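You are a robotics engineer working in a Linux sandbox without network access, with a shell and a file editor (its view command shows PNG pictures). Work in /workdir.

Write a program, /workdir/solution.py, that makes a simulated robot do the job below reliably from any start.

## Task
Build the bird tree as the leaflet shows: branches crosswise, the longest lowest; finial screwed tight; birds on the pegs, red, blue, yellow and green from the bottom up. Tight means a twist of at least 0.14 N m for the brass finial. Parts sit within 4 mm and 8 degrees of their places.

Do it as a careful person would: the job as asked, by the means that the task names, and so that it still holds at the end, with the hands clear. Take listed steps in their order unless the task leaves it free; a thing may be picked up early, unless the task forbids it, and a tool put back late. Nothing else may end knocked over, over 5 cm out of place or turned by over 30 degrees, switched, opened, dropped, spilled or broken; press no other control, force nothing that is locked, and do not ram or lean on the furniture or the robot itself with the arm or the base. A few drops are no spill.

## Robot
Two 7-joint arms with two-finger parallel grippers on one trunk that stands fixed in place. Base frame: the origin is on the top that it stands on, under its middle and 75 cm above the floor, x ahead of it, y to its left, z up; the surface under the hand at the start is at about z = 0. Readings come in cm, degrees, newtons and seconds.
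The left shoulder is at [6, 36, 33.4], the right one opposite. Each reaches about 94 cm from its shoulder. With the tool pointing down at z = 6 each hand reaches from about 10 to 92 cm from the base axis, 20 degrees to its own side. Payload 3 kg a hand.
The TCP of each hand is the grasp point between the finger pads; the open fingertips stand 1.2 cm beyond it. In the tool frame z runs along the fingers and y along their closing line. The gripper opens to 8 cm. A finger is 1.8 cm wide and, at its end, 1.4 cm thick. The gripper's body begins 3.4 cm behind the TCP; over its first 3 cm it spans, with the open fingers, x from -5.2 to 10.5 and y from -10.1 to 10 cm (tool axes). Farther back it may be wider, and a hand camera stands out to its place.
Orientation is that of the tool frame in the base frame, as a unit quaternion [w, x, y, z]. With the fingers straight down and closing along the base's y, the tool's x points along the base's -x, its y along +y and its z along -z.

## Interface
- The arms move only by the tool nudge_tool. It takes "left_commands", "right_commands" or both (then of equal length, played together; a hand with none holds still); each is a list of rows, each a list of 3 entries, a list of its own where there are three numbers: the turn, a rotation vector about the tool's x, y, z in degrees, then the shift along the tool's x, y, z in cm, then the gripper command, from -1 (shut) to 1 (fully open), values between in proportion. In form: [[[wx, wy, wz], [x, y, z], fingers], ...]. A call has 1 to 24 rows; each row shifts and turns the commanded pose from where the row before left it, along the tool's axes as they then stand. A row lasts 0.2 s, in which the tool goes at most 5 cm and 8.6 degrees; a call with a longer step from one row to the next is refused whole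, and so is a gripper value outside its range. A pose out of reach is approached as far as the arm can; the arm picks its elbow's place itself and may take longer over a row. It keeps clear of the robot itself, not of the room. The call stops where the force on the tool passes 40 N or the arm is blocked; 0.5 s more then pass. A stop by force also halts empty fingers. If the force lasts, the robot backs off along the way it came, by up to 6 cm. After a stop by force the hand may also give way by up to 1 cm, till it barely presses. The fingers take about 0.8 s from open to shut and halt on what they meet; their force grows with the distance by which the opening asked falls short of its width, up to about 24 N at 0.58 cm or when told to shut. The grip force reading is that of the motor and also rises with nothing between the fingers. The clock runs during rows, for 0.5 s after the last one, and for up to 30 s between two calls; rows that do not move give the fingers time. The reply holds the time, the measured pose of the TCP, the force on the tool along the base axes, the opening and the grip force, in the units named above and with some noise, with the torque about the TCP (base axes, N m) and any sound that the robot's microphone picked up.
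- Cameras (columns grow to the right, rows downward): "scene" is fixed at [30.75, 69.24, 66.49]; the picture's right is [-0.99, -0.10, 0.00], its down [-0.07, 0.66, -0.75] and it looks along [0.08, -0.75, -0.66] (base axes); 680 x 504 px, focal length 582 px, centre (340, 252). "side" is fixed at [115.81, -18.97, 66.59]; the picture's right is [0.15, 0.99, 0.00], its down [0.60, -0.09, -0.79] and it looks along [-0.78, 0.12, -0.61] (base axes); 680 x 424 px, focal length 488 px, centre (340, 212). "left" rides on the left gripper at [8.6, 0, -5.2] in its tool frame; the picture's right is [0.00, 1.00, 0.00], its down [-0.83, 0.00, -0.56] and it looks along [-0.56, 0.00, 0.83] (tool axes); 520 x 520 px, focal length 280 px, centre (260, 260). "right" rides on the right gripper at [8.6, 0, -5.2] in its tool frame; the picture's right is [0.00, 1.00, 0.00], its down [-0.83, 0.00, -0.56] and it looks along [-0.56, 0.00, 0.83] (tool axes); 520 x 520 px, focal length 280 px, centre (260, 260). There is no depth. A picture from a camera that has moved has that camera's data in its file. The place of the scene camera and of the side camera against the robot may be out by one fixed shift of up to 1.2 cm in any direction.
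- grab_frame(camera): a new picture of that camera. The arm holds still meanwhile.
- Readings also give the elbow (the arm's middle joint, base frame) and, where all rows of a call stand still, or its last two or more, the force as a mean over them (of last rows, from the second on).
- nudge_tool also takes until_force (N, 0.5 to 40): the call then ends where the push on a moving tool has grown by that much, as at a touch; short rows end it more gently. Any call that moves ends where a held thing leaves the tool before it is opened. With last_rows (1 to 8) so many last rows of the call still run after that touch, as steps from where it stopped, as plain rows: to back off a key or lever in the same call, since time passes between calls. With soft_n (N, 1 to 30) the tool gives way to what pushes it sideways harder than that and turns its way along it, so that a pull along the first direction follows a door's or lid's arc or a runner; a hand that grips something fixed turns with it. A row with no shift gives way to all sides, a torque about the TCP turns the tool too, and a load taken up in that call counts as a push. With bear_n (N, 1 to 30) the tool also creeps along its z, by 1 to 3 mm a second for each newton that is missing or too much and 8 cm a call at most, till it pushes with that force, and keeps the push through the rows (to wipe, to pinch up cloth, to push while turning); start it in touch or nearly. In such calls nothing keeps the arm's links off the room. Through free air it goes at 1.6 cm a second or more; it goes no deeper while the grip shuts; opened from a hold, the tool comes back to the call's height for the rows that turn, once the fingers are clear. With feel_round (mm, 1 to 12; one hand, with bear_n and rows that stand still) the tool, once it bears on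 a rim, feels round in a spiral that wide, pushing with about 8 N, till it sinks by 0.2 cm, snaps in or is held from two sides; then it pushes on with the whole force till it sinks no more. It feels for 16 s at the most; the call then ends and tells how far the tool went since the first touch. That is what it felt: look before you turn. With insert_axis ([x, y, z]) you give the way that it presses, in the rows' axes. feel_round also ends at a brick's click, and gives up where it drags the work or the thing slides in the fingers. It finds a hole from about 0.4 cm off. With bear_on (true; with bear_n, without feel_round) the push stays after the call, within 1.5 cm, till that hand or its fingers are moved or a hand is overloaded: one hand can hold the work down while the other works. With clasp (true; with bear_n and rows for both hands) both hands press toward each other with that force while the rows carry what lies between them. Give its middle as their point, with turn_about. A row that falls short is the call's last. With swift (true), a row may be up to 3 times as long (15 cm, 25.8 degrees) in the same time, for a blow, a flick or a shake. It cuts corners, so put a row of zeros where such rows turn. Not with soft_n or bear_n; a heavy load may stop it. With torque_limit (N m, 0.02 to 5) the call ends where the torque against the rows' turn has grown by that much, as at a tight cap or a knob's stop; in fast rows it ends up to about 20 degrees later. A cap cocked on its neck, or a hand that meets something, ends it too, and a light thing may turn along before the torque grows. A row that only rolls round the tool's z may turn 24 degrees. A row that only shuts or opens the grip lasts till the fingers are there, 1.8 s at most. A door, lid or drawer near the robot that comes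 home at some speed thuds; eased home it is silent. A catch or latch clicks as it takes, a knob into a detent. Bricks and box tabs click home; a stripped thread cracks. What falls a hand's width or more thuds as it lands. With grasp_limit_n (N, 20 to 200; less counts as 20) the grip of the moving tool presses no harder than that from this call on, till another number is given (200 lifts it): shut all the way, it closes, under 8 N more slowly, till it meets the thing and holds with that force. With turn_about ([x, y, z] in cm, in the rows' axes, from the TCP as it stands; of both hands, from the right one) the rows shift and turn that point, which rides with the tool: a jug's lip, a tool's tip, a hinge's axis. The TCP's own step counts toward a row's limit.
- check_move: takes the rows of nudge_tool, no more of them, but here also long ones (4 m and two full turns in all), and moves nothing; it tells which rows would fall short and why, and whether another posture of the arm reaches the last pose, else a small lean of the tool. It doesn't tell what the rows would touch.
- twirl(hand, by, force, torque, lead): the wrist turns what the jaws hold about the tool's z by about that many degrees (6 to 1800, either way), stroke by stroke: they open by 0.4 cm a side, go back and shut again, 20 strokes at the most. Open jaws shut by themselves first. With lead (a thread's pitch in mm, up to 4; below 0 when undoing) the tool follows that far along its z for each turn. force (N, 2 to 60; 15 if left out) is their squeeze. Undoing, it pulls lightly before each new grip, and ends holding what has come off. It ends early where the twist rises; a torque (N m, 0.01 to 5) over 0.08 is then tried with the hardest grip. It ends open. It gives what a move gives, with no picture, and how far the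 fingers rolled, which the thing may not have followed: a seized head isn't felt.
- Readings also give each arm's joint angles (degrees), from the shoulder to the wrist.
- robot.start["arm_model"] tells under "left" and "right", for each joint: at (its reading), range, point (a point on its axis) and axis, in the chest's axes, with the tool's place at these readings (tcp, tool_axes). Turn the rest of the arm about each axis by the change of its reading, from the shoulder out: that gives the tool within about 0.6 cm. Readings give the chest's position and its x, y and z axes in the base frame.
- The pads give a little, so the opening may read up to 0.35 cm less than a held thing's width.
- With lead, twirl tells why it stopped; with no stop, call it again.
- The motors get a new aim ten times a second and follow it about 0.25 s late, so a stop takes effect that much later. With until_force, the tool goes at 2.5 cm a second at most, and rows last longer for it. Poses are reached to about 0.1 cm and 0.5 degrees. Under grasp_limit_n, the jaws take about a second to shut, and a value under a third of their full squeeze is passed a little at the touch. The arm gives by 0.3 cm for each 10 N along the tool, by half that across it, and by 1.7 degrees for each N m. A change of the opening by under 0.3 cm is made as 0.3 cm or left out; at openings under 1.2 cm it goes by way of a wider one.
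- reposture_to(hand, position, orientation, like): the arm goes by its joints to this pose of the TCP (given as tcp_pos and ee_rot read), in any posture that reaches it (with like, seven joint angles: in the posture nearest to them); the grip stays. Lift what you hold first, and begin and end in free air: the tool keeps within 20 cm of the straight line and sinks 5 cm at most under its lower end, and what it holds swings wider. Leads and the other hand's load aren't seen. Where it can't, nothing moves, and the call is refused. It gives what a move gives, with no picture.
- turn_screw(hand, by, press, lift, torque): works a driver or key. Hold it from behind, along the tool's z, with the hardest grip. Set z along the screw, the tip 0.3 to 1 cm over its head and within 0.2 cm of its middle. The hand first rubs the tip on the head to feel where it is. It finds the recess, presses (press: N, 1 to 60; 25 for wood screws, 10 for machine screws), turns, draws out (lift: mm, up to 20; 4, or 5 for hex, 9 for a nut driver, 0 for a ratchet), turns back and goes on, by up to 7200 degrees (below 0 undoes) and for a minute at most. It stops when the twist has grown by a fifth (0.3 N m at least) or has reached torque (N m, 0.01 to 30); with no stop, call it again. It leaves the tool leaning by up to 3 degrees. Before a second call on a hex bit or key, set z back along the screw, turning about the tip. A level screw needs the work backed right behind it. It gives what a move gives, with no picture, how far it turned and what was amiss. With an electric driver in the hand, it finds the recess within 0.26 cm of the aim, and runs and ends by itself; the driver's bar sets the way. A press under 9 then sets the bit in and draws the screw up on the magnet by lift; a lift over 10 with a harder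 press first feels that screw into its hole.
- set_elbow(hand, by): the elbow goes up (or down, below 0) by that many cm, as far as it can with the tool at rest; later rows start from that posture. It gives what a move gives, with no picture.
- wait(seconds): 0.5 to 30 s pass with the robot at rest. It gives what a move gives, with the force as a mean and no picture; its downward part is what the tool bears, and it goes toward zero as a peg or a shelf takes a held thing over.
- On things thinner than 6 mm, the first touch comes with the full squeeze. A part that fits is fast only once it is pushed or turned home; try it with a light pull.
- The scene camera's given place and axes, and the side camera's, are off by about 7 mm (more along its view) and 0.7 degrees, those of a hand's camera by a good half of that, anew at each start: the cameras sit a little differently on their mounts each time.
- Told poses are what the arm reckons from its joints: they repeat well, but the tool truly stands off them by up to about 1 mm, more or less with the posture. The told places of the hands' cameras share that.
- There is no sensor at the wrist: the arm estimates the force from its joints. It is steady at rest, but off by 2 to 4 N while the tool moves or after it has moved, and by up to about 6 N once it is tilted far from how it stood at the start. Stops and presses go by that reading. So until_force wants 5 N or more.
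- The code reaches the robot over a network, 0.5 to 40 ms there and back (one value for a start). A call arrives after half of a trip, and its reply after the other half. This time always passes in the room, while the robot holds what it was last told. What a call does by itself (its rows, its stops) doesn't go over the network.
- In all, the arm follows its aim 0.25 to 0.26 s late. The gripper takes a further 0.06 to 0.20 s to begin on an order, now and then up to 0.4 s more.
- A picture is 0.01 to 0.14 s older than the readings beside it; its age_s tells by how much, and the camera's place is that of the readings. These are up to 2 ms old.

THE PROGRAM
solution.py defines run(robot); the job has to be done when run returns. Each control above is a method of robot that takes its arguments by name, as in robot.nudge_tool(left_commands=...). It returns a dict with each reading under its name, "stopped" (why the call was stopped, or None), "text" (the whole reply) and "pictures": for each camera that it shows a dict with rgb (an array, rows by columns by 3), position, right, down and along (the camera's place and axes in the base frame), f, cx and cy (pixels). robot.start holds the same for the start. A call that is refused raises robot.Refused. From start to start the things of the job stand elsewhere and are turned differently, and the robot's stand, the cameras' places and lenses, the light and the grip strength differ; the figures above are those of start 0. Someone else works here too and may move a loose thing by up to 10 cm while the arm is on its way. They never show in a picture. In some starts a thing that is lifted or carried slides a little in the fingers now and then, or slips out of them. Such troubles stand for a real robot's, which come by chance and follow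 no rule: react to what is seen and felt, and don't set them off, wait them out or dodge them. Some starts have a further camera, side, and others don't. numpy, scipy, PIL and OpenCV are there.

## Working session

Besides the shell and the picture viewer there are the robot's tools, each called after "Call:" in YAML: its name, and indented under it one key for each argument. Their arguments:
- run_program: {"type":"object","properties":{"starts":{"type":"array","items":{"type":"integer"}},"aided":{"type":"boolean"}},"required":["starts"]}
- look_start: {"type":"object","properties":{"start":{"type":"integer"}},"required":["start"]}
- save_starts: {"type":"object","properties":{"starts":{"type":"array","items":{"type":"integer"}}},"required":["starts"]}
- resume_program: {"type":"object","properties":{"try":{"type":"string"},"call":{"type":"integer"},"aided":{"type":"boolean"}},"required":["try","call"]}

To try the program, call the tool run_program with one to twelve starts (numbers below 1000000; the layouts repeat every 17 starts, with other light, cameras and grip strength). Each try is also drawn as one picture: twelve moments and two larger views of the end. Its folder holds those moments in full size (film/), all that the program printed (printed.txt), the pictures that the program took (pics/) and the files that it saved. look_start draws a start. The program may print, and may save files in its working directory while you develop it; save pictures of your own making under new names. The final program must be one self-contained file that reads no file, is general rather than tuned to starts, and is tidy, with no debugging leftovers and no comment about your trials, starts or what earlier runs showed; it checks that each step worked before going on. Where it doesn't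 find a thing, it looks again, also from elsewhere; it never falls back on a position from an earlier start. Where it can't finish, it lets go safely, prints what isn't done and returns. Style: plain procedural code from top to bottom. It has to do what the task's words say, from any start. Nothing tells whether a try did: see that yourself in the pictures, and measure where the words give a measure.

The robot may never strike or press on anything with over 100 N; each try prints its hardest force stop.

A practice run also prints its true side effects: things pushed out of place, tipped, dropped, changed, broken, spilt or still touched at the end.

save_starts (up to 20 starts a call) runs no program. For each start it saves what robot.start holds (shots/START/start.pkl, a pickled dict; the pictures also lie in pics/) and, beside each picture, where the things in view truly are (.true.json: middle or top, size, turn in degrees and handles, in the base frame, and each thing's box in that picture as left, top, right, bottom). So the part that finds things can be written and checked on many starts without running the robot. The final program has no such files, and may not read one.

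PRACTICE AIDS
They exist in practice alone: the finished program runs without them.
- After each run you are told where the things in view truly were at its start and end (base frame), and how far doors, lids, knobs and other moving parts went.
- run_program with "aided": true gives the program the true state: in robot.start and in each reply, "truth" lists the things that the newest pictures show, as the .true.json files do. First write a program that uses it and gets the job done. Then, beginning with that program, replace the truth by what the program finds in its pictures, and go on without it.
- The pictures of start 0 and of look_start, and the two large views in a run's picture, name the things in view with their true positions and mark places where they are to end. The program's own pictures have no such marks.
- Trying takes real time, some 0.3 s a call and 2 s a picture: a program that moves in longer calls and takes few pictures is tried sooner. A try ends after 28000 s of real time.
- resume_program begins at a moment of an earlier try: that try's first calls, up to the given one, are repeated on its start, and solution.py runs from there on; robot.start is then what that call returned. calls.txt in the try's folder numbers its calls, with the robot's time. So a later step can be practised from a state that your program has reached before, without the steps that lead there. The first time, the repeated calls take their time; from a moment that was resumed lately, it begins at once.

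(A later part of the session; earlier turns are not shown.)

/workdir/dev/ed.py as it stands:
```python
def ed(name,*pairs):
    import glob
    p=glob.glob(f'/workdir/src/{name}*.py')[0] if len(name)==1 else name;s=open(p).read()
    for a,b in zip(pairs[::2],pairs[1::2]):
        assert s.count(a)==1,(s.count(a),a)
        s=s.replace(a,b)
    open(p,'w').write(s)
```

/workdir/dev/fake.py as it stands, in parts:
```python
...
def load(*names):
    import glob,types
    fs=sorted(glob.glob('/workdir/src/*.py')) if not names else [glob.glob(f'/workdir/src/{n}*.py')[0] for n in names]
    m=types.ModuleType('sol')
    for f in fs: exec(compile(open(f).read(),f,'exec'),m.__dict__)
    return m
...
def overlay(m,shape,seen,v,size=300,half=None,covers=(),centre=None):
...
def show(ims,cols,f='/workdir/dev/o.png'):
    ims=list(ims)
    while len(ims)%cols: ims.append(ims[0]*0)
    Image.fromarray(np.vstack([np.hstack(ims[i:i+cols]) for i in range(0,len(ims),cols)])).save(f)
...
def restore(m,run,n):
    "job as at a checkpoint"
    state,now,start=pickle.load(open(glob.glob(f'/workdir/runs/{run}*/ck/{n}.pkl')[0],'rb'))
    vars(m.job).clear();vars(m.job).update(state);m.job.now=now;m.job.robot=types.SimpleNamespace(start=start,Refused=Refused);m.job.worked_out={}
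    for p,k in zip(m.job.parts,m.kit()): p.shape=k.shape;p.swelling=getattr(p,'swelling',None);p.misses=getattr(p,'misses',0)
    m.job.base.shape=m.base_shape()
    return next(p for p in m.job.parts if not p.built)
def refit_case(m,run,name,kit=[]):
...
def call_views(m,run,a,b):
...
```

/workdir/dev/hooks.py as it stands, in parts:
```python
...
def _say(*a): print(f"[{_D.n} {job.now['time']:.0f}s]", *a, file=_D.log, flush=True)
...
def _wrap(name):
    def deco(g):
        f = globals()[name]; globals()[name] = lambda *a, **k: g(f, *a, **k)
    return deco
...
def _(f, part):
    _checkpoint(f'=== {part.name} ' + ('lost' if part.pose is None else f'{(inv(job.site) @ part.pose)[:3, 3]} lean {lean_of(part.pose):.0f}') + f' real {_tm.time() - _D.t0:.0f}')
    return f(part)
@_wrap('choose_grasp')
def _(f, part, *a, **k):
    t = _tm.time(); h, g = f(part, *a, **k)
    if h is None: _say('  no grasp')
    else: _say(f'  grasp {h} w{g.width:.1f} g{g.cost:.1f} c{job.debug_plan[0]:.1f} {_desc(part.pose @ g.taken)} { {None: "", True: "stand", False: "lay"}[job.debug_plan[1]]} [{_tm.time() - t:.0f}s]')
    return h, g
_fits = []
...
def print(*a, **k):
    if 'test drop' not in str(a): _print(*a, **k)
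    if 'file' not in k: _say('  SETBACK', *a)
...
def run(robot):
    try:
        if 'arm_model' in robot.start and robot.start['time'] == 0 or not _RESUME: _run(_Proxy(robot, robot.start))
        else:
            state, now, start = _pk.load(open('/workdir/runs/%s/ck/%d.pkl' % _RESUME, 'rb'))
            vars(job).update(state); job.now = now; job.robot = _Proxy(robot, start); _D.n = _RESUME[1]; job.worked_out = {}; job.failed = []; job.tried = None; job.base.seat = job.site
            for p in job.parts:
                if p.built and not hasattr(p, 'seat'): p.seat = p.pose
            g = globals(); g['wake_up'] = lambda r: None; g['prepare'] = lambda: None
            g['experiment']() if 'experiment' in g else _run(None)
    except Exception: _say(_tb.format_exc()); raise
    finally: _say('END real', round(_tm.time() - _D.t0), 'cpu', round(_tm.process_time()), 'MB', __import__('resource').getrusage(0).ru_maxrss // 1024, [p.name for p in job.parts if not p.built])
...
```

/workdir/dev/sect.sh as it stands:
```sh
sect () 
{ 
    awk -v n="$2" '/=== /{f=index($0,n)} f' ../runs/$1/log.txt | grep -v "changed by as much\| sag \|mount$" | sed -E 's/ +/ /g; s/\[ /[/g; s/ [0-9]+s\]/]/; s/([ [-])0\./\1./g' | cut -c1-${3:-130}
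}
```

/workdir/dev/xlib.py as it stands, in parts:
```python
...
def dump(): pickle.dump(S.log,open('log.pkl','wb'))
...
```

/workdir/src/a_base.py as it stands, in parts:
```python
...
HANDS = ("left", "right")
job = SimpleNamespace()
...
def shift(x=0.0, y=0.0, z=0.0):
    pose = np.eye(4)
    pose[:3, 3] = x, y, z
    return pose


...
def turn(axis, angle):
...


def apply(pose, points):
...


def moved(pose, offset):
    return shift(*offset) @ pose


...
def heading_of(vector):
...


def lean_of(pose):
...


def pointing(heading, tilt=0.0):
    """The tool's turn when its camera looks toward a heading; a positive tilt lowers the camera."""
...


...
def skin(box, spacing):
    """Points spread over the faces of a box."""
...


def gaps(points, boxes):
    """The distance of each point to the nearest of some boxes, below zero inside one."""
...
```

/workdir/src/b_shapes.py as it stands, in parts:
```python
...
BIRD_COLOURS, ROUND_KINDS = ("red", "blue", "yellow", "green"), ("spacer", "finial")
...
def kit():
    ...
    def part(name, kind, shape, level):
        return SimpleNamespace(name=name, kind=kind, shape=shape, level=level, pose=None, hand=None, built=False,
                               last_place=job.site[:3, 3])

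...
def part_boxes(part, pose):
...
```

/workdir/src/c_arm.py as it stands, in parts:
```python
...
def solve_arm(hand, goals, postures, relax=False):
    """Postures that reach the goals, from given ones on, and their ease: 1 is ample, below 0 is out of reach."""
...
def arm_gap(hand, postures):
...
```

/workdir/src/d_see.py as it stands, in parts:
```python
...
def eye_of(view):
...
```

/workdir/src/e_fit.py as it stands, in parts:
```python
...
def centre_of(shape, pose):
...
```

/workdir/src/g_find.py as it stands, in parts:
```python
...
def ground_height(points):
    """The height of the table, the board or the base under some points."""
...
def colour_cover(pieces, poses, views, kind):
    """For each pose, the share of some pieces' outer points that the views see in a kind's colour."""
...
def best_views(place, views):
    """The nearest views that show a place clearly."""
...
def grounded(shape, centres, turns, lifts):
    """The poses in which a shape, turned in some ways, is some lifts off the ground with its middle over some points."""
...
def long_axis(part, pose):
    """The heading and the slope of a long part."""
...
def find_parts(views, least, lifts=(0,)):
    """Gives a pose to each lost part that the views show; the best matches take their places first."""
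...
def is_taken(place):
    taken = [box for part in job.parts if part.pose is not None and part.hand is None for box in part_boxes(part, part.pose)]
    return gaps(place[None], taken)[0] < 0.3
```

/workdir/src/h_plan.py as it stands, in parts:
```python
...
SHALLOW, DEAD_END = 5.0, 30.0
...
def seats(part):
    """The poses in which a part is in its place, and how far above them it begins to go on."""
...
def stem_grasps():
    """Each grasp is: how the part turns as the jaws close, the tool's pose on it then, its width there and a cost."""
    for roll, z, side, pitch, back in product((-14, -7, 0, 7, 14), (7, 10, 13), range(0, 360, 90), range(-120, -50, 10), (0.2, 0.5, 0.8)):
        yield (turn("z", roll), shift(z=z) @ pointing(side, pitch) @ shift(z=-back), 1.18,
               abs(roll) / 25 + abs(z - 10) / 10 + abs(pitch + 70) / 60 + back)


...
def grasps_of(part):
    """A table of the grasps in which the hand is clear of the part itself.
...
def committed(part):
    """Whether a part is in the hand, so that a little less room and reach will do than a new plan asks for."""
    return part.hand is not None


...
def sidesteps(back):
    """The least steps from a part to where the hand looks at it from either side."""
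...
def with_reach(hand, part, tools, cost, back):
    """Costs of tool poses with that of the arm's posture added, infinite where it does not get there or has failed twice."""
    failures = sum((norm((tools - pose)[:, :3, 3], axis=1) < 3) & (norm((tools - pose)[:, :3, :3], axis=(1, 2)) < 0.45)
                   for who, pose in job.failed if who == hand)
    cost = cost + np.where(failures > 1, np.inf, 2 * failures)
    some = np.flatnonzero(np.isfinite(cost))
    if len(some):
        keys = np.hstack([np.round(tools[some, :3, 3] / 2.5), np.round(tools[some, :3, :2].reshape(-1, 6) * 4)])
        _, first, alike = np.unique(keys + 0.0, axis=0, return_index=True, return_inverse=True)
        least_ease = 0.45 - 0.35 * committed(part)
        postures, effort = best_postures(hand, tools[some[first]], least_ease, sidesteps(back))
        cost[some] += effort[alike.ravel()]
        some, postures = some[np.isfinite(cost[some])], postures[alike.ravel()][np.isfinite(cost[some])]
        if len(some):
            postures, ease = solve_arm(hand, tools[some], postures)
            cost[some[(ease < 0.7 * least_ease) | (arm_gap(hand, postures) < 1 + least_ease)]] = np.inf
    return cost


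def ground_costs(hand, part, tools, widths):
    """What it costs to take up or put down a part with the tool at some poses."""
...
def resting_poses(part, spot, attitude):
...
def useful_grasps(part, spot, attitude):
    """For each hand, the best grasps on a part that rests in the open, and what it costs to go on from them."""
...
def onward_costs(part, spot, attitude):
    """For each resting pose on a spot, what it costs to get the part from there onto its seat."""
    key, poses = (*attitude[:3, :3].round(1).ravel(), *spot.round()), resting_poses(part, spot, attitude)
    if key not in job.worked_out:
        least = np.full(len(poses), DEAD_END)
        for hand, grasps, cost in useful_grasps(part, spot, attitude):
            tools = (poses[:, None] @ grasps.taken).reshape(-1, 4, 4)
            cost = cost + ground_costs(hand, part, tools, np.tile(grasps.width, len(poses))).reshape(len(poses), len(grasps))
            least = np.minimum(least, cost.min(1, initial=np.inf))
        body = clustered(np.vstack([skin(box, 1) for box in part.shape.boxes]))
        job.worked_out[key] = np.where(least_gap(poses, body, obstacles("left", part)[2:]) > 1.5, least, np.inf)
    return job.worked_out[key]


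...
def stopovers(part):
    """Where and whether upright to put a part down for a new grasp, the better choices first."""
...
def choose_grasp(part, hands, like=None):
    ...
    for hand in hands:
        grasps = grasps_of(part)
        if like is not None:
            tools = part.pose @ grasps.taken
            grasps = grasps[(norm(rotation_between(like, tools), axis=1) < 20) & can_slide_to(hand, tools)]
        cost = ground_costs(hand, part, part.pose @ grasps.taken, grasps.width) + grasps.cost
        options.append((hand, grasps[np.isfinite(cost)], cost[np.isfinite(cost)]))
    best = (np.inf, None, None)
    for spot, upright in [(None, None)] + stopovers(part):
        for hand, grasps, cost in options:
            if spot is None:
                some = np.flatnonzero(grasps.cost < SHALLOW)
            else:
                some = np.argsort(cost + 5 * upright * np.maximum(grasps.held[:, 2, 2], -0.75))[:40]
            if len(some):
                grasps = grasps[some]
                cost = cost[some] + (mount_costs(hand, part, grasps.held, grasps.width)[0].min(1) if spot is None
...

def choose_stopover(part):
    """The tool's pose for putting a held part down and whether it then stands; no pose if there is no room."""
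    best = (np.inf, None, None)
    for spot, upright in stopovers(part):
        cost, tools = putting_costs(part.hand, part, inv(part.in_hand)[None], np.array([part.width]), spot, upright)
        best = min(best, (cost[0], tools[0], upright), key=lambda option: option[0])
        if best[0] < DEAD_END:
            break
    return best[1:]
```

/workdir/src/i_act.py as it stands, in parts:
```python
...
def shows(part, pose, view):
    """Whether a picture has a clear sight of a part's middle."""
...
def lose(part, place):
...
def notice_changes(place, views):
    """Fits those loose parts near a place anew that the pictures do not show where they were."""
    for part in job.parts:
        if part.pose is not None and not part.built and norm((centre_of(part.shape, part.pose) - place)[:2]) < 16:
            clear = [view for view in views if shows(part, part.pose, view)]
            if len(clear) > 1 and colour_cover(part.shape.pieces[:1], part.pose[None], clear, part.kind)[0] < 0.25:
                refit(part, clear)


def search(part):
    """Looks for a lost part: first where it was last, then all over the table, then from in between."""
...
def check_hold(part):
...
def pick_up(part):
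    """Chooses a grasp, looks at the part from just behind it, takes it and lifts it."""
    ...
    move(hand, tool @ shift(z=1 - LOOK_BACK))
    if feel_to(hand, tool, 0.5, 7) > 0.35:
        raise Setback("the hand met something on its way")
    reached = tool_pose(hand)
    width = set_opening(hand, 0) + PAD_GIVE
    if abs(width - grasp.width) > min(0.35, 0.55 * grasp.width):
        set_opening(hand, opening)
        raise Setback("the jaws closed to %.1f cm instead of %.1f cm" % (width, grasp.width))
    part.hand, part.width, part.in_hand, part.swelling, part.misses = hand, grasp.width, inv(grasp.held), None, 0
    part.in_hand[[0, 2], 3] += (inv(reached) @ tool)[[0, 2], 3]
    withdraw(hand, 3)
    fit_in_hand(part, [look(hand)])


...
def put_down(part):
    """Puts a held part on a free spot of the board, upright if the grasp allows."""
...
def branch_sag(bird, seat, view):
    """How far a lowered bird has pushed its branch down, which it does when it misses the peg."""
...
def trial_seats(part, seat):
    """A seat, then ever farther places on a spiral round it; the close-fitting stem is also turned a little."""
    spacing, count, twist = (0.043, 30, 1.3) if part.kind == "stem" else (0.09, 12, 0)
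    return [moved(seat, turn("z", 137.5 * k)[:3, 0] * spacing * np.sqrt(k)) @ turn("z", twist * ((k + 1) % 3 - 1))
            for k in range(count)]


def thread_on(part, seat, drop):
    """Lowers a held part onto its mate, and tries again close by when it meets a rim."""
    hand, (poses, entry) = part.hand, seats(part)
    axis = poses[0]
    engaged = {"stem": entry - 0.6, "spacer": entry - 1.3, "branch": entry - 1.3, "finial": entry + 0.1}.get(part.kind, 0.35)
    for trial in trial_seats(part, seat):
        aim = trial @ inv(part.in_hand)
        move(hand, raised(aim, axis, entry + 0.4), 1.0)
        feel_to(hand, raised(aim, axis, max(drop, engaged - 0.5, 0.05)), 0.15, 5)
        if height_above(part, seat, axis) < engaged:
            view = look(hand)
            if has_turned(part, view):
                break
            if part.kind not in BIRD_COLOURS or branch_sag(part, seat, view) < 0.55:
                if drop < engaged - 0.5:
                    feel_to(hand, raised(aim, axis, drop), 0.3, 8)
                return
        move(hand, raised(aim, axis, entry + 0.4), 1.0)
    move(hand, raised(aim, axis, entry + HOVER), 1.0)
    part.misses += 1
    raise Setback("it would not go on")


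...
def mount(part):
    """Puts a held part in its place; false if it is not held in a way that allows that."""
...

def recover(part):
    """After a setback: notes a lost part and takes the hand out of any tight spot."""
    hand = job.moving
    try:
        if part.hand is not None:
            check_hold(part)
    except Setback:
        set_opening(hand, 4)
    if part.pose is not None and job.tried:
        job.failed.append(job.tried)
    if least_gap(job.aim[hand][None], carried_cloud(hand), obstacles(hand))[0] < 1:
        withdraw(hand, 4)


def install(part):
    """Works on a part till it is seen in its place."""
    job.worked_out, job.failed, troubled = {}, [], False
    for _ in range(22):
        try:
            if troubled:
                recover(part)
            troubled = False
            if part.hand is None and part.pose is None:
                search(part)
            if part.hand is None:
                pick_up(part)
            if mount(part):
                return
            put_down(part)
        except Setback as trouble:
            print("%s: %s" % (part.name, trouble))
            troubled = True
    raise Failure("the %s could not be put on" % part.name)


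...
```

```bash
cd /workdir/dev; cat > e1.py <<'E'
from ed import ed
ed('b','''pose=None, hand=None, built=False,
                               last_place=job.site[:3, 3])''','''pose=None, hand=None, built=False,
                               cramped=False, last_place=job.site[:3, 3])''')
ed('h',
'''    for roll, z, side, pitch, back in product((-14, -7, 0, 7, 14), (7, 10, 13), range(0, 360, 90), range(-120, -50, 10), (0.2, 0.5, 0.8)):
        yield (turn("z", roll), shift(z=z) @ pointing(side, pitch) @ shift(z=-back), 1.18,
               abs(roll) / 25 + abs(z - 10) / 10 + abs(pitch + 70) / 60 + back)
''','''    heights, pitches = (1.5, 4, 7, 10, 13, 16, 18), range(-120, -50, 10)
    for roll, z, side, pitch, back in product(range(-14, 15, 7), heights, range(0, 360, 90), pitches, (0.2, 0.5, 0.8)):
        yield (turn("z", roll), shift(z=z) @ pointing(side, pitch) @ shift(z=-back), 1.18,
               abs(roll) / 25 + abs(z - 10) / 10 + abs(pitch + 70) / 60 + back + SHALLOW * (abs(z - 10) > 4))
''',
'''    """Whether a part is in the hand, so that a little less room and reach will do than a new plan asks for."""
    return part.hand is not None
''','''    """Whether a little less room and reach will do, as for a part that is in the hand or cannot be taken otherwise."""
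    return part.hand is not None or part.cramped
''',
'''    key, poses = (*attitude[:3, :3].round(1).ravel(), *spot.round()), resting_poses(part, spot, attitude)
    if key not in job.worked_out:
        least = np.full(len(poses), DEAD_END)
        for hand, grasps, cost in useful_grasps(part, spot, attitude):
''','''    key, poses = (part.name, *attitude[:3, :3].round(1).ravel(), *spot.round()), resting_poses(part, spot, attitude)
    if key not in job.worked_out:
        least = np.full(len(poses), DEAD_END if part is job.due else 0.0)
        for hand, grasps, cost in useful_grasps(part, spot, attitude) if part is job.due else []:
''',
'''    for spot, upright in [(None, None)] + stopovers(part):''','''    for spot, upright in [(None, None)] * (part is job.due) + stopovers(part):''',
'''def choose_stopover(part):''','''def can_take(part):
    grasps = grasps_of(part)
    return any(np.isfinite(ground_costs(hand, part, part.pose @ grasps.taken, grasps.width)).any() for hand in HANDS)


def next_to_take(part):
    """A loose part itself, or else a neighbour that has to be moved out of its way first."""
    part.cramped = False
    if can_take(part):
        return part
    body = np.vstack([skin(box, 1) for box in part_boxes(part, part.pose)])
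    loose = [other for other in job.parts if other is not part and other.pose is not None and not other.built]
    loose = sorted(loose, key=lambda other: gaps(body, part_boxes(other, other.pose)).min())[:3]
    for count, neighbour in enumerate(loose, 1):
        poses = [other.pose for other in loose[:count]]
        for other in loose[:count]:
            other.pose = None
        helps = can_take(part)
        for other, pose in zip(loose, poses):
            other.pose = pose
        if helps and can_take(neighbour):
            return neighbour
    part.cramped = True
    return part


def choose_stopover(part):''')
ed('i',
'''    """A seat, then ever farther places on a spiral round it; the close-fitting stem is also turned a little."""
    spacing, count, twist = (0.043, 30, 1.3) if part.kind == "stem" else (0.09, 12, 0)
    return [moved(seat, turn("z", 137.5 * k)[:3, 0] * spacing * np.sqrt(k)) @ turn("z", twist * ((k + 1) % 3 - 1))
            for k in range(count)]
''','''    """A seat, then ever farther places on a spiral round it.

    For the close-fitting stem the spiral is finer and drawn out along the fingers, and it is also turned a little.
    A bird gets one trial for each look, since a miss shifts its branch.
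    """
    if part.kind == "stem":
        spacing, count, twist = (0.07, 0.036, 0), 36, 1.3
    else:
        spacing, count, twist = (0.09, 0.09, 0), 1 if part.kind in BIRD_COLOURS else 12, 0
    axes = turn("z", heading_of((seat @ inv(part.in_hand))[:, 2]))[:3, :3]
    return [moved(seat, axes @ (turn("z", 137.5 * k)[:3, 0] * spacing) * np.sqrt(k)) @ turn("z", twist * ((k + 1) % 3 - 1))
            for k in range(count)]
''',
'branch_sag(part, seat, view) < 0.55','branch_sag(part, seat, view) < 0.6 + 0.1 * part.misses',
'''    part.hand, part.width, part.in_hand, part.swelling, part.misses = hand, grasp.width, inv(grasp.held), None, 0
''','''    part.hand, part.width, part.in_hand = hand, grasp.width, inv(grasp.held)
    part.swelling, part.misses, part.cramped = None, 0, False
''',
'''def recover(part):
    """After a setback: notes a lost part and takes the hand out of any tight spot."""
    hand = job.moving
    try:
        if part.hand is not None:
            check_hold(part)
''','''def held_part():
    return next((part for part in job.parts if part.hand is not None), None)


def recover(part):
    """After a setback: notes a lost part and takes the hand out of any tight spot."""
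    hand = job.moving
    try:
        if held_part() is not None:
            check_hold(held_part())
''',
'''    job.worked_out, job.failed, troubled = {}, [], False
''','''    job.due, job.worked_out, job.failed, troubled = part, {}, [], False
''',
'''            if part.hand is None and part.pose is None:
                search(part)
            if part.hand is None:
                pick_up(part)
            if mount(part):
                return
            put_down(part)
''','''            if held_part() is None:
                if part.pose is None:
                    search(part)
                pick_up(next_to_take(part))
            if part.hand is not None and mount(part):
                return
            put_down(held_part())
''')
ed('/workdir/dev/fake.py',"p.misses=getattr(p,'misses',0)\n","p.misses=getattr(p,'misses',0);p.cramped=False\n","    return next(p for p in m.job.parts if not p.built)","    m.job.due=next(p for p in m.job.parts if not p.built);return m.job.due")
ed('/workdir/dev/hooks.py',"                if p.built and not hasattr","                p.cramped = False\n                if p.built and not hasattr",
"""    return f(part)
@_wrap('choose_grasp')""","""    return f(part)
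@_wrap('next_to_take')
def _(f, part):
    r = f(part)
    if r is not part or part.cramped: _say('  TIGHT', r.name, part.cramped)
    return r
@_wrap('choose_grasp')""")
E
PYTHONPATH=. python e1.py; cat > mc.py <<'E'
from fake import *
import time,re,collections
np.set_printoptions(precision=1,suppress=True,linewidth=170)
m=load();J=m.job;inv=np.linalg.inv;rng=np.random.default_rng(int(sys.argv[1]));K=m.kit
kit=[];m.kit=lambda: kit or kit.extend(K()) or kit
cks=[]
for f in sorted(glob.glob('../runs/016*/log.txt')):
    cks+=[(f.split('/')[2],int(a)) for a in re.findall(r'\[(\d+) \d+s\] === (?!look)',open(f).read())]
def throw(p,centre,sigma):
    while True:
        xy=centre[:2]+rng.normal(size=2)*sigma;h=rng.uniform(0,360)
        if p.kind in('stem','branch'):
            h=m.long_axis(p,p.pose)[0]+rng.normal()*15;A=m.turn('z',h)@(m.turn('y',90) if p.kind=='stem' else m.turn('x',rng.choice([0,0,0,90,-90])))
            if p.kind=='stem' and A[:3,2]@p.pose[:3,2]<0: A=m.turn('z',180)@A
        else: A=m.turn('z',h)@m.turn('y',rng.choice([0,97 if p.kind in m.BIRD_COLOURS else 90,97 if p.kind in m.BIRD_COLOURS else 90]))@m.turn('z',rng.choice([-1,1])*rng.uniform(50,130) if p.kind in m.BIRD_COLOURS else 0)
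        P=m.grounded(p.shape,[np.r_[xy,0]],[A],[0])[0,0];c=m.centre_of(p.shape,P);pts=m.apply(P,p.shape.corners[::3])
        if abs(pts[:,2].min()-m.ground_height(c[None])[0])>.1 or (inv(J.site)@P)[0,3]>20: continue
        B=J.ground[3:]+J.leaflet+[b for o in J.parts if o is not p and o.pose is not None for b in m.part_boxes(o,o.pose)]
        if m.gaps(np.vstack([pts,m.apply(P,p.shape.point[::5])]),B).min()>0: return P
if __name__=='__main__':
  C=collections.Counter();bad=[];t0=time.time()
  while time.time()-t0<float(sys.argv[3]):
    run,n=cks[rng.integers(len(cks))];p=restore(m,run,n);J.failed=[]
    if p.pose is None or (sys.argv[2]=='peg' and p.kind not in m.BIRD_COLOURS): continue
    for h in m.HANDS: J.now[h+'_joint angles']=J.rest[h]
    p.pose=throw(p,m.seats(p)[0][0][:3,3] if sys.argv[2]=='peg' else m.centre_of(p.shape,p.pose),5 if sys.argv[2]=='peg' else 3)
    q=m.next_to_take(p);r='free' if q is p and not p.cramped else 'neighbour' if q is not p else 'cramped' if m.can_take(p) else 'STUCK'
    k='bird' if p.kind in m.BIRD_COLOURS else p.kind;C[k,r]+=1
    if r=='STUCK': bad.append((run,n,p.pose));print(run[-2:],k,m.centre_of(p.shape,inv(J.site)@p.pose),round(m.lean_of(p.pose)),end=' | ')
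  print();print(sorted(C.items()));pickle.dump(bad,open(f'bad_{sys.argv[2]}.pkl','wb'))
E
export OMP_NUM_THREADS=1; python mc.py 1 near 400 > mc1.txt 2>&1 & python mc.py 2 peg 300; wait; cat mc1.txt
```

```text
35 bird [8.8 1.4 2.7] 0 | 35 bird [3.5 0.1 5.4] 97 | 33 bird [ 8.1 -4.8  2.6] 97 | 22 bird [-3.5 -9.   2.7] 97 | 28 bird [-5.  -4.9  5.5] 0 | 25 bird [ 3.2 -4.4  5.5] 0 | 25 bird [-5.  -1.6  5.4] 97 | 34 bird [ 8.8 -1.3  2.7] 97 | 29 bird [-3.4  4.9  5.4] 97 | 29 bird [ 2.5 -8.9  2.8] 97 | 30 bird [-3.8  1.8  5.4] 97 | 33 bird [0.5 9.8 2.6] 97 | 28 bird [4.2 0.9 5.6] 97 | 29 bird [ 1.9 -4.7  5.6] 97 | 22 bird [-5.   0.3  5.5] 0 | 28 bird [ 8.8 -4.2  2.6] 97 | 33 bird [ 2.8 -5.3  5.5] 97 | 26 bird [-3.7  3.8  5.5] 0 | 32 bird [-1.8 -4.   5.7] 97 | 32 bird [-3.3  9.4  2.7] 97 | 32 bird [-5.2  2.6  5.4] 97 | 22 bird [-11.6  -0.3   2.6] 97 | 22 bird [-4.3  1.9  5.5] 0 | 35 bird [-10.8  -1.5   2.6] 97 | 29 bird [-5.  -0.8  5.5] 97 | 22 bird [-9.9 -3.   2.7] 0 | 25 bird [1.7 8.1 2.8] 97 | 26 bird [ 0.5 -9.1  2.7] 97 | 34 bird [4.3 2.6 5.5] 97 | 34 bird [-4.6  1.5  5.5] 0 | 32 bird [-3.4 -4.7  5.5] 97 | 29 bird [-4.4  4.6  5.6] 97 | 30 bird [-12.   -0.7   2.6] 97 | 30 bird [-2.   5.1  5.4] 97 | 32 bird [ 3.2 -3.4  5.5] 0 | 30 bird [-9.   2.2  2.8] 97 | 35 bird [3.1 3.5 5.5] 0 | 35 bird [-4.6 -0.4  5.6] 97 | 22 bird [-8.3 -0.4  2.7] 0 | 28 bird [ 1.1 -8.6  2.7] 0 | 25 bird [ 5.2 -2.   5.5] 0 | 34 bird [-4.1 -3.3  5.4] 97 | 22 bird [-8.3 -2.9  2.8] 97 | 33 bird [-8.1  3.1  2.7] 0 | 28 bird [-1.8  3.6  5.5] 97 | 30 bird [-3.  -3.2  5.5] 97 | 30 bird [3.3 0.3 5.6] 97 | 35 bird [-0.   5.2  5.4] 97 | 35 bird [6.8 6.1 2.6] 97 | 30 bird [-8.9 -0.9  2.6] 97 | 34 bird [-4.3 -1.8  5.5] 0 | 34 bird [-4.5 -5.4  5.6] 97 | 32 bird [ 4.4 -4.4  5.6] 97 | 22 bird [-12.5  -1.6   2.7] 0 |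 32 bird [-4.  -2.8  5.5] 0 | 26 bird [4.1 1.3 5.5] 97 | 26 bird [4.4 7.5 2.8] 97 | 28 bird [ 4.4 -0.3  5.4] 97 | 30 bird [3.3 5.1 5.4] 97 | 34 bird [-0.5 -4.8  5.5] 97 | 28 bird [ 4.3 -0.2  5.5] 0 | 32 bird [ 1.3 -5.4  5.6] 97 | 26 bird [-1.7  3.6  5.6] 97 | 25 bird [-9.9  0.3  2.7] 97 | 30 bird [4.8 1.1 5.5] 0 | 25 bird [5.1 2.6 5.4] 97 | 33 bird [-2.7 -3.3  5.5] 0 | 29 bird [-1.7  8.2  2.8] 97 | 28 bird [1.7 4.3 5.6] 97 | 29 bird [ 1.3 -4.9  5.4] 97 | 25 bird [5.5 3.  5.4] 97 | 34 bird [ 3.1 -0.1  5.5] 0 | 32 bird [ 3.5 -1.   5.7] 97 | 29 bird [-2.6  5.2  5.5] 0 | 29 bird [3.9 1.7 5.4] 97 | 25 bird [ 5.  -2.9  5.4] 97 | 22 bird [ -0.3 -10.7   2.8] 97 | 33 bird [  4.2 -10.7   2.6] 97 | 28 bird [-3.9 -7.5  2.7] 0 | 29 bird [-5.2 -3.3  5.5] 97 | 26 bird [-9.2 -5.6  2.7] 97 | 28 bird [3.6 3.4 5.4] 97 | 26 bird [3.8 1.3 5.4] 97 | 32 bird [ 3.9 -1.7  5.4] 97 | 35 bird [ 3.9 -4.5  5.4] 97 | 25 bird [ 8.9 -7.   2.6] 97 | 25 bird [ 0.7 -4.9  5.4] 97 | 29 bird [10.4  1.4  2.6] 97 | 34 bird [-5.5  7.6  2.8] 97 | 26 bird [-9.5 -0.2  2.7] 0 | 26 bird [-6.3  8.1  2.6] 97 | 29 bird [-8.4 -1.4  2.7] 0 | 28 bird [-2.  -4.8  5.4] 97 | 32 bird [-6.4  6.3  2.7] 97 | 34 bird [-3.  -8.5  2.9] 97 | 32 bird [-10.2  -1.2   2.6] 97 | 26 bird [-5.2  5.2  5.4] 97 | 35 bird [3.9 1.1 5.4] 97 | 30 bird [-4.7 -0.   5.5] 0 | 34 bird [-11.5  -2.3   2.6] 97 | 28 bird [ 7.5 -3.9  2.9] 97 | 29 bird [8.1 0.5 2.8] 97 | 34 bird [1.6 9.1 2.6] 97 | 29 bird [-11.7  -8.    2.6] 97 | 29 bird [1.7 5.1 5.7] 97 | 29 bird [-2.9  1.3  5.5] 0 | 26 bird [-3.3  3.1  5.7] 97 | 33 bird [-4.2 -4.8  5.5] 97 | 26 bird [0.5 4.9 5.4] 97 | 35 bird [7.4 4.  2.7] 97 | 30 bird [-0.4  4.3  5.5] 97 | 33 bird [5.1 0.9 5.4] 97 | 32 bird [0.2 4.2 5.7] 97 | 34 bird [ 8.6 -0.3  2.9] 97 | 32 bird [-8.4  3.   2.7] 0 | 32 bird [-3.9  2.7  5.4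] 97 | 33 bird [-5.  -4.7  5.5] 97 | 35 bird [-4.8 -0.1  5.6] 97 | 32 bird [-0.5 -8.8  2.7] 0 | 30 bird [4.  2.7 5.5] 0 | 35 bird [-2.1  4.3  5.6] 97 | 33 bird [-3.3 -3.1  5.5] 0 | 30 bird [-4.7 -3.6  5.5] 0 | 29 bird [-0.5 -9.3  2.7] 97 | 34 bird [-0.7 -8.5  2.9] 97 | 30 bird [  1.  -11.8   2.6] 97 | 29 bird [-4.5 -3.   5.4] 97 | 32 bird [-5.1 -5.3  5.7] 97 | 25 bird [4.  2.1 5.4] 97 | 32 bird [-4.4 -1.5  5.5] 0 | 30 bird [-9.4  1.7  2.8] 97 | 32 bird [-4.1  1.3  5.7] 97 | 26 bird [-4.8 -5.2  5.5] 0 | 35 bird [-6.8  9.1  2.6] 97 | 29 bird [4.1 3.7 5.5] 0 | 30 bird [-4.6 -3.6  5.6] 97 | 28 bird [2.  3.8 5.4] 97 | 32 bird [4.2 2.9 5.5] 97 | 30 bird [1.5 9.8 2.7] 97 | 30 bird [-5.   2.8  5.4] 97 | 33 bird [1.4 4.1 5.7] 97 | 34 bird [3.9 0.8 5.6] 97 | 26 bird [-3.5  2.1  5.4] 97 | 30 bird [ 4.5 -5.3  5.4] 97 | 30 bird [-2.1  4.1  5.5] 0 | 28 bird [-5.1  4.2  5.6] 97 | 25 bird [-1.5  9.7  2.7] 97 | 25 bird [4.9 1.  5.4] 97 | 25 bird [3.7 1.  5.4] 97 | 28 bird [3.8 2.2 5.5] 97 | 22 bird [4.4 3.7 5.7] 97 | 
[(('bird', 'STUCK'), 151), (('bird', 'cramped'), 28), (('bird', 'free'), 243), (('bird', 'neighbour'), 3)]
28 finial [5.2 1.8 5.2] 90 | 25 finial [9.6 0.7 2.4] 90 | 32 branch [15.6 -5.8  0.5] 0 | 25 bird [8.7 4.9 2.7] 97 | 28 finial [9.7 1.9 2.4] 90 | 26 stem [-15.3 -27.9   0.6] 90 | 30 stem [-15.1 -26.7   0.6] 90 | 34 stem [-14.7 -29.2   0.6] 90 | 30 bird [-1.9 40.5  2.6] 97 | 22 stem [-15.2 -28.9   0.6] 90 | 25 finial [6.9 8.2 2.4] 90 | 34 bird [-16.6  38.2   1.5] 97 | 28 finial [ 7.7 -2.4  2.4] 90 | 33 stem [-15.2 -27.4   0.6] 90 | 30 bird [-2.3 42.7  2.9] 97 | 32 bird [8.8 4.7 2.7] 97 | 34 bird [-20.9  37.2   1.5] 97 | 34 bird [-16.2  34.7   1.4] 97 | 29 spacer [8.8 1.1 2.7] 90 | 25 finial [5.2 1.5 5.2] 90 | 30 finial [8.9 1.6 2.4] 90 | 30 finial [9.5 3.4 2.4] 90 | 22 stem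 [-15.  -28.5   0.6] 90 | 34 bird [-17.8  32.    1.6] 97 | 
[(('bird', 'STUCK'), 8), (('bird', 'cramped'), 6), (('bird', 'free'), 393), (('bird', 'neighbour'), 4), (('branch', 'STUCK'), 1), (('branch', 'free'), 239), (('finial', 'STUCK'), 8), (('finial', 'cramped'), 2), (('finial', 'free'), 56), (('finial', 'neighbour'), 4), (('spacer', 'STUCK'), 1), (('spacer', 'free'), 224), (('spacer', 'neighbour'), 4), (('stem', 'STUCK'), 6), (('stem', 'cramped'), 3), (('stem', 'free'), 52), (('stem', 'neighbour'), 5)]
```

```bash
cd /workdir/dev; grep -c "def next_to_take" ../src/h_plan.py; grep -c "def held_part" ../src/i_act.py; . ./sect.sh; sect 019_start38 "second blue" 210 | tail -12; echo; grep -n "find \[" ../runs/019_start36/log.txt | head -4 | cut -c1-250; echo; sect 019_start38 "=== finial" 150 | head -32
```

```text
1
1
[665] grasp right w2.8 g0.3 c3.0 (-12.5 32.0 3.0 h-73 t-37 r0) [1s]
[667] feel (-12.5 32.0 3.0 h-73 t-37 r0) short .00 off [.01 -.05 .01] F [1.5, .3, .2] w4.52
[670] in hand q0.66 w2.52 d[.01 .01 -.02] r[-.3 .67 -.29] err[-.03 -.05 .03] l0.7/0 h-51/39.0
[670] seat (-8.8 .5 14.6 h-23 t-34 r0) drop .0
[671] DROP second blue bird [-8.94 28.79 7.45] lean 2.0
[675] search
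[685] find [('second blue bird', 'no')] [.75, .75, .27] [3s]
[710] find [('second blue bird', 'no')] [.77, .69, .3] [4s]
[752] find [('second blue bird', 'no')] [.78, .57, .33, .33] [5s]
[752] SETBACK Giving up: the second blue bird was not found.
[753] SETBACK Not done: second blue bird, first yellow bird, second yellow bird, first green bird, second green bird.
[753] END real 2052 cpu 211 MB 419 ['second blue bird', 'first yellow bird', 'second yellow bird', 'first green bird', 'second green bird']

11:[83 126s]   find [('stem', 'q0.71 [ -1.9  -30.18   2.97] err[ 0.06  0.05 -0.13] l92.3/92 h-47/180.0')] [0.71, 0.71, 0.55, 0.55] [7s]
39:[133 191s]   find [('spacer 1', 'q0.85 [7.39 9.25 1.2 ] err[ 0.08 -0.03  0.  ] l0.0/0 h0/-93.0')] [0.85, 0.85, 0.27, 0.25] [16s]
66:[183 262s]   find [('23 cm branch', 'no')] [0.76, 0.5, 0.47, 0.45] [6s]
67:[207 292s]   find [('23 cm branch', 'q0.76 [ -0.41 -20.24   2.42] err[-0.01  0.09  0.14] l3.3/3 h165/165.0')] [0.76, 0.5, 0.48, 0.41] [9s]

[503] === finial [13.75 15.54 1.34] lean 95 real 1024
[503] grasp right w2.4 g0.4 c11.5 (15.2 15.5 1.6 h-1 t20 r0) stand [2s]
[504] SETBACK finial: it is out of the right arm's reach
[504] grasp right w2.4 g0.4 c13.5 (15.2 15.5 1.6 h-1 t20 r0) stand [1s]
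[505] SETBACK finial: it is out of the right arm's reach
[505] grasp left w2.4 g0.4 c11.1 (15.2 15.5 1.6 h-1 t20 r0) stand [2s]
[507] SETBACK finial: it is out of the left arm's reach
[507] grasp left w2.4 g0.4 c13.1 (15.2 15.5 1.6 h-1 t20 r0) stand [1s]
[508] SETBACK finial: it is out of the left arm's reach
[508] grasp right w2.4 g0.4 c13.6 (15.1 15.5 1.6 h179 t-5 r0) lay [3s]
[513] refit finial q0.77/0.77 moved [.04 .01 -. ] rot 1 
[513] grasp right w2.4 g0.4 c12.6 (15.2 15.5 1.6 h179 t-5 r0) lay [1s]
[515] feel (15.2 15.5 1.6 h179 t-5 r0) short .00 off [.04 -.02 -.05] F [1.0, 1.4, -.3] w4.19
[518] in hand q0.89 w2.36 d[.01 -.01 . ] r[.07 .26 1.11] 
[518] seat None
[518] put_down
[519] DROP finial [14.98 12.63 7.88] lean 95.0
[523] search
[533] find [('finial', 'q0.77 [14.9 12.57 1.32] ')] [.77, .57, .0, .0] [2s]
[533] search done None 
[533] grasp right w2.4 g0.4 c11.5 (16.4 12.6 1.6 h2 t19 r0) stand [2s]
[538] refit finial q0.82/0.82 moved [-.1 .01 .01] rot 2 
[538] grasp right w2.4 g5.5 c16.6 (16.0 12.6 2.3 h1 t21 r0) stand [1s]
[540] feel (16.0 12.6 2.3 h1 t21 r0) short .00 off [. .04 -.03] F [.8, .6, -.8] w4.3
[543] in hand q0.56 w2.35 d[.04 -. .02] r[.05 -.17 .05] 
[543] seat None
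[543] put_down
[547] feel (10.8 -18.4 3.1 h120 t-51 r0) short .00 off [.05 -.03 .04] F [.9, .4, -2.5] w2.35
[549] put_down done None 
[549] grasp right w2.4 g0.4 c3.9 (10.5 -18.0 3.0 h30 t0 r0) [2s]
[554] refit finial q0.85/0.85 moved [.08 -.12 . ] rot 120 
[554] grasp right w2.4 g0.3 c3.1 (10.6 -18.1 2.7 h30 t0 r0) [1s]
```

```bash
cd /workdir/dev; cat > d19.py <<'E'
from d18 import *
import itertools
ck=max(int(f.split('/')[-1][:-4]) for f in glob.glob('../runs/019_start38/ck/*.pkl'))
for run,ck,a,b in (('019_start38',ck,675,685),('019_start36',max(k for k in (int(f.split('/')[-1][:-4]) for f in glob.glob('../runs/019_start36/ck/*.pkl')) if k<175),170,183)):
    p=restore(m,run,ck);m.lose(p,np.array([50.,0,0]));J.now['left_width']=J.now['right_width']=8;J.debug_fits=[]
    V=call_views(m,run,a,b);m.find_parts(V,.55,(0,1.2));print(run,ck,p.name,p.pose is not None,len(V))
    for P,q,_ in sorted(J.debug_fits,key=lambda f:-f[1])[:2]:
        c=m.centre_of(p.shape,P);print(' fit',round(q,2),(inv(J.site)@m.shift(*c))[:3,3],m.lean_of(P).round(),[(o.name,round(float(m.gaps(c[None],m.part_boxes(o,o.pose))[0]),2),m.lean_of(o.pose).round()) for o in J.parts if o.pose is not None and o is not p and m.gaps(c[None],m.part_boxes(o,o.pose))[0]<3])
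    if '38' in run:
        P=max(J.debug_fits,key=lambda f:f[1])[0];vs=m.best_views(m.centre_of(p.shape,P),V);o=min((o for o in J.parts if o.pose is not None),key=lambda o:np.linalg.norm(o.pose[:3,3]-P[:3,3]))
        show([overlay(m,s,inv(m.eye_of(v))@X,v,300,6) for v in vs[:2] for s,X in ((p.shape,P),(o.shape,o.pose))],4)
E
OMP_NUM_THREADS=1 python d19.py
```

```text
019_start38 670 second blue bird False 4
 fit 0.73 [-16.96  28.05   1.41] 94.0 [('second green bird', 0.15, np.float64(0.0))]
 fit 0.73 [-16.96  28.05   1.41] 94.0 [('second green bird', 0.16, np.float64(0.0))]
019_start36 170 23 cm branch False 5
 fit 0.5 [  0.42 -19.81   7.44] 88.0 []
 fit 0.49 [  4.62 -21.63   3.23] 176.0 []
```

View /workdir/dev/o.png

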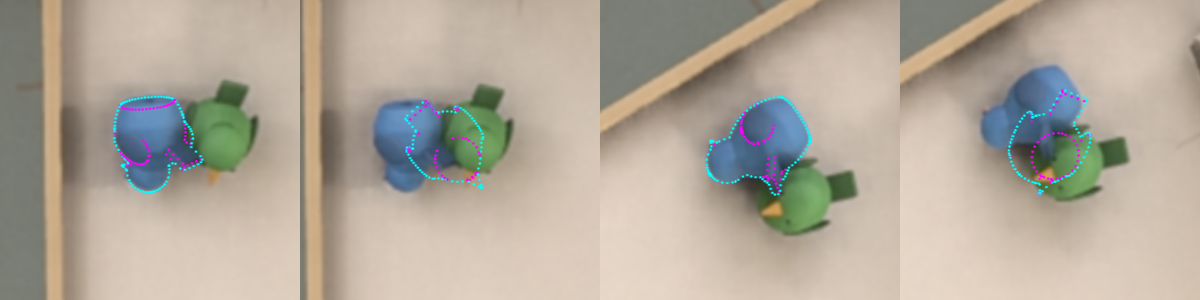

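```bash
cd /workdir/dev; cat > e2.py <<'E'
from ed import ed
ed('i',
'''    """Fits those loose parts near a place anew that the pictures do not show where they were."""
    for part in job.parts:
        if part.pose is not None and not part.built and norm((centre_of(part.shape, part.pose) - place)[:2]) < 16:
            clear = [view for view in views if shows(part, part.pose, view)]
            if len(clear) > 1 and colour_cover(part.shape.pieces[:1], part.pose[None], clear, part.kind)[0] < 0.25:
                refit(part, clear)
''','''    """Fits those loose parts near a place anew that the pictures do not show just where they were."""
    for part in job.parts:
        pose = part.pose
        if pose is not None and not part.built and norm((centre_of(part.shape, pose) - place)[:2]) < 16:
            clear = [view for view in views if shows(part, pose, view)]
            cover = colour_cover(part.shape.pieces[:1], pose[None], clear, part.kind)[0]
            if len(clear) > 1 and cover < 0.7:
                refit(part, clear)
                if part.pose is None and cover > 0.25:
                    part.pose = pose
''')
ed('g','return gaps(place[None], taken)[0] < 0.3','return gaps(place[None], taken)[0] < 0.1')
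ed('h','''        some, postures = some[np.isfinite(cost[some])], postures[alike.ravel()][np.isfinite(cost[some])]
        if len(some):
            postures, ease = solve_arm(hand, tools[some], postures)
            cost[some[(ease < 0.7 * least_ease) | (arm_gap(hand, postures) < 1 + least_ease)]] = np.inf
''','''        postures = postures[alike.ravel()]
        for step in [(0, 0, 0), *sidesteps(back)]:
            some, postures = some[np.isfinite(cost[some])], postures[np.isfinite(cost[some])]
            if len(some):
                postures, ease = solve_arm(hand, tools[some] @ shift(*step), postures)
                cost[some[(ease < 0.6 * least_ease) | (arm_gap(hand, postures) < 1 + least_ease)]] = np.inf
''')
E
PYTHONPATH=. python e2.py; cat > d20.py <<'E'
from d18 import *
p=restore(m,'019_start38',670);m.lose(p,np.array([35.,11,0]));J.now['left_width']=J.now['right_width']=8
V=call_views(m,'019_start38',675,685);B={o.name:o.pose for o in J.parts};m.notice_changes(p.last_place,V);m.find_parts(V,.55,(0,1.2))
print(p.pose is not None,[(o.name,(o.pose-B[o.name])[:3,3]) for o in J.parts if o is not p and o.pose is not B[o.name]])
# how often does notice_changes fire at ordinary pick-ups, and what does it do
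import os
rf=m.refit;n=0
def refit(o,V):
    P=o.pose;rf(o,V);print(o.kind,'lost' if o.pose is None else f'{np.linalg.norm(m.centre_of(o.shape,o.pose)-m.centre_of(o.shape,P)):.2f}/{abs(m.lean_of(o.pose)-m.lean_of(P)):.0f}',end=' | ')
m.refit=refit
for f in sorted(glob.glob('../runs/016*/fits/*_refit.pkl'))[::2]:
    p,V,D=refit_case(m,f.split('/')[2],os.path.basename(f)[:-4]);n+=1
    if p.pose is not None: m.notice_changes(p.pose[:3,3],V)
print(n)
E
export OMP_NUM_THREADS=1; python d11.py 019_start38:503 | head -3; python d20.py; sed -n 1,30p tp.py
```

```text
019_start38 503 right [ 35.  39.   0.  68. -19. 114. -25.] -> [  24.   69.    7.   43.    2.   87. -152.] way 1 0.0 s
ok
[[-164.  -99. -164.    6. -164.  -33. -209.]
True [('second green bird', array([-0.99, -0.41,  0.  ]))]
spacer lost | branch 0.17/1 | branch lost | branch lost | blue lost | yellow lost | branch 0.06/0 | 107
"plans every step offline on the surveyed layouts"
from tq import *
np.set_printoptions(precision=0)
def desc(T):
    T=inv(m.job.site)@T
    return f"(h{m.heading_of(np.cross(T[:3,1],[0,0,-1])):.0f} t{np.degrees(np.arctan2(-T[2,0],-T[2,2])):.0f} r{np.degrees(np.arcsin(T[2,1])):.0f} z{T[2,3]:.1f})"
quiet='-q' in sys.argv
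for i in ([int(a) for a in sys.argv[1:] if a!='-q'] or range(17)):
    setup(i,0);J=m.job;t00=time.time();nd=0
    for p in J.parts:
        m.take_awkward_first(p);J.worked_out={};s=f"{i} {p.name[:12]:12} l{m.lean_of(p.pose):.0f} {(inv(J.site)@p.pose)[:2,3]}";t=time.time();bad=False
        for k in range(5):
            h,g=m.choose_grasp(p,m.HANDS)
            if h is None or k==4: s+=' NO PLAN';p.pose=m.seats(p)[0][0];bad=True;break
            c,how,spot=J.debug_plan;s+=f" | {h[0]} c{c:.1f} w{g.width:.1f} g{g.cost:.1f} {desc(p.pose@g.taken)}";bad|=g.cost>=5 or (how is not None and m.lean_of(p.pose)>5) or (how is None and c>7)
            if spot is None:
                c,d=m.mount_costs(h,p,g.held[None],np.array([g.width]));k=c[0].argmin();p.pose=m.seats(p)[0][k]
                s+=f" -> {desc(p.pose@g.held)} drop {d[0,k]:.1f} mc{c[0,k]:.1f}"
                if p.kind=='stem': p.pose=m.seats(p)[0][0]
                break
            nd+=1;p.hand,p.in_hand,p.width=h,inv(g.held),g.width;T,how=m.choose_stopover(p);p.hand=None;P=T@inv(g.held)
            s+=f" -> DOWN {desc(T)} lean{m.lean_of(P):.0f}";p.pose=m.shift(*P[:2,3],1.2)@m.turn('z',m.heading_of(P[:,0])) if how else m.moved(P,(0,0,1.2-m.apply(P,p.shape.corners)[:,2].min()))
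        p.built=True
        if bad or not quiet: print(s,f'[{time.time()-t:.0f}s]',flush=True)
    print(i,'set-downs',nd,'time',round(time.time()-t00),flush=True)
```

```bash
cd /workdir/dev; sed -i 's/m.take_awkward_first(p);J.worked_out={}/m.take_awkward_first(p);J.due=p;J.worked_out={}/' tp.py; export OMP_NUM_THREADS=1; python tp.py -q 0 1 2 3 4 5 6 7 8 > tpa.txt 2>&1 & python tp.py -q 9 10 11 12 13 14 15 16 > tpb.txt 2>&1; wait; cat tpa.txt tpb.txt | grep -c "NO PLAN"; cat tpa.txt tpb.txt | grep "set-downs" | awk '{printf "%s:%s/%ss ",$1,$3,$5}'; echo; cat tpa.txt tpb.txt | grep -v set-downs | cut -c1-200 | head -14
```

```text
1
0:1/42s 1:1/50s 2:3/66s 3:1/59s 4:1/45s 5:1/47s 6:2/62s 7:4/63s 8:3/59s 9:3/66s 10:2/59s 11:2/51s 12:1/49s 13:3/61s 14:3/77s 15:1/50s 16:2/51s 
0 12 cm branch l1 [16. -7.] | l c10.0 w0.4 g5.0 (h-7 t1 r-0 z2.5) -> DOWN (h105 t0 r0 z3.8) lean0 | r c2.6 w2.8 g0.3 (h-165 t-10 r0 z2.9) -> (h-179 t-10 r0 z21.5) drop 0.0 mc1.2 [4s]
0 second red b l0 [-9. 14.] | l c8.8 w3.5 g3.0 (h-100 t-30 r-7 z3.7) -> (h-75 t-30 r-7 z10.7) drop 0.0 mc2.5 [2s]
0 first yellow l0 [-16.  36.] NO PLAN [0s]
2 first red bi l92 [-17.  21.] | l c13.6 w3.7 g5.5 (h-100 t-24 r-2 z1.8) -> DOWN (h-130 t-51 r-2 z3.5) lean92 | l c3.4 w2.8 g0.3 (h141 t2 r11 z3.5) -> (h-143 t-90 r0 z9.6) drop 0.0 mc2.0 [16s]
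2 first blue b l93 [16. 32.] | l c15.5 w2.8 g5.6 (h-7 t18 r-15 z2.3) -> DOWN (h-135 t-57 r0 z3.2) lean18 | r c2.8 w2.8 g0.3 (h-59 t-15 r0 z3.0) -> (h-150 t-15 r0 z14.2) drop 0.0 mc1.3 [6s]
3 second red b l0 [17. 21.] | r c7.8 w3.5 g3.7 (h-30 t-22 r7 z2.6) -> (h67 t-22 r7 z10.8) drop 0.0 mc2.0 [2s]
3 first green  l92 [-16.  23.] | l c11.4 w3.5 g2.6 (h17 t5 r0 z1.5) -> DOWN (h77 t5 r0 z3.2) lean92 | r c6.1 w3.5 g1.8 (h-104 t4 r-15 z3.4) -> (h-90 t-90 r-7 z22.7) drop 0.0 mc2.2 [18s]
4 finial       l94 [14. 16.] | r c11.5 w2.4 g0.4 (h-1 t19 r0 z1.6) -> DOWN (h120 t-51 r0 z3.2) lean24 | r c3.6 w2.4 g0.4 (h30 t0 r0 z3.0) -> (h-105 t0 r0 z22.8) drop 0.0 mc1.1 [4s]
6 first green  l93 [16.  6.] | l c11.9 w3.7 g5.5 (h107 t15 r-3 z2.0) -> DOWN (h137 t-12 r-3 z3.6) lean93 | l c3.8 w2.8 g0.3 (h47 t33 r-4 z3.6) -> (h22 t-60 r0 z22.2) drop 0.0 mc1.6 [15s]
7 finial       l94 [-16.  17.] | l c12.2 w2.4 g0.4 (h19 t-12 r0 z1.6) -> DOWN (h139 t-12 r0 z2.9) lean94 | l c9.1 w2.4 g0.3 (h139 t-49 r0 z2.9) -> DOWN (h60 t33 r0 z2.8) lean12 | r c2.7 w2.4 g0.4 (h-7
7 first green  l93 [-17.  26.] | l c11.6 w2.8 g0.3 (h-153 t18 r-1 z1.7) -> DOWN (h-15 t-63 r-0 z3.0) lean12 | r c2.6 w2.8 g0.3 (h-150 t-15 r0 z3.0) -> (h-150 t-15 r0 z22.6) drop 0.0 mc1.1 [11s]
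8 second red b l0 [15.  6.] | r c10.9 w2.8 g5.6 (h164 t-22 r0 z2.2) -> DOWN (h-172 t-22 r-0 z3.4) lean0 | r c2.9 w2.8 g0.3 (h113 t-30 r0 z2.9) -> (h142 t-30 r0 z9.9) drop 0.0 mc1.2 [6s]
9 first green  l92 [-17.  27.] | r c11.3 w3.5 g3.0 (h178 t-28 r-2 z1.8) -> DOWN (h-122 t-28 r-2 z3.6) lean92 | r c5.2 w3.5 g1.8 (h-122 t0 r-17 z3.5) -> (h90 t-90 r7 z22.7) drop 0.0 mc2.1 [13s]
10 spacer 1     l89 [16. 22.] | r c11.0 w3.2 g5.5 (h-79 t-10 r-1 z2.1) -> DOWN (h-169 t-10 r-1 z3.4) lean89 | r c2.9 w3.0 g0.1 (h-79 t7 r0 z2.8) -> (h-90 t-83 r0 z5.6) drop 4.0 mc1.9 [13s]
```

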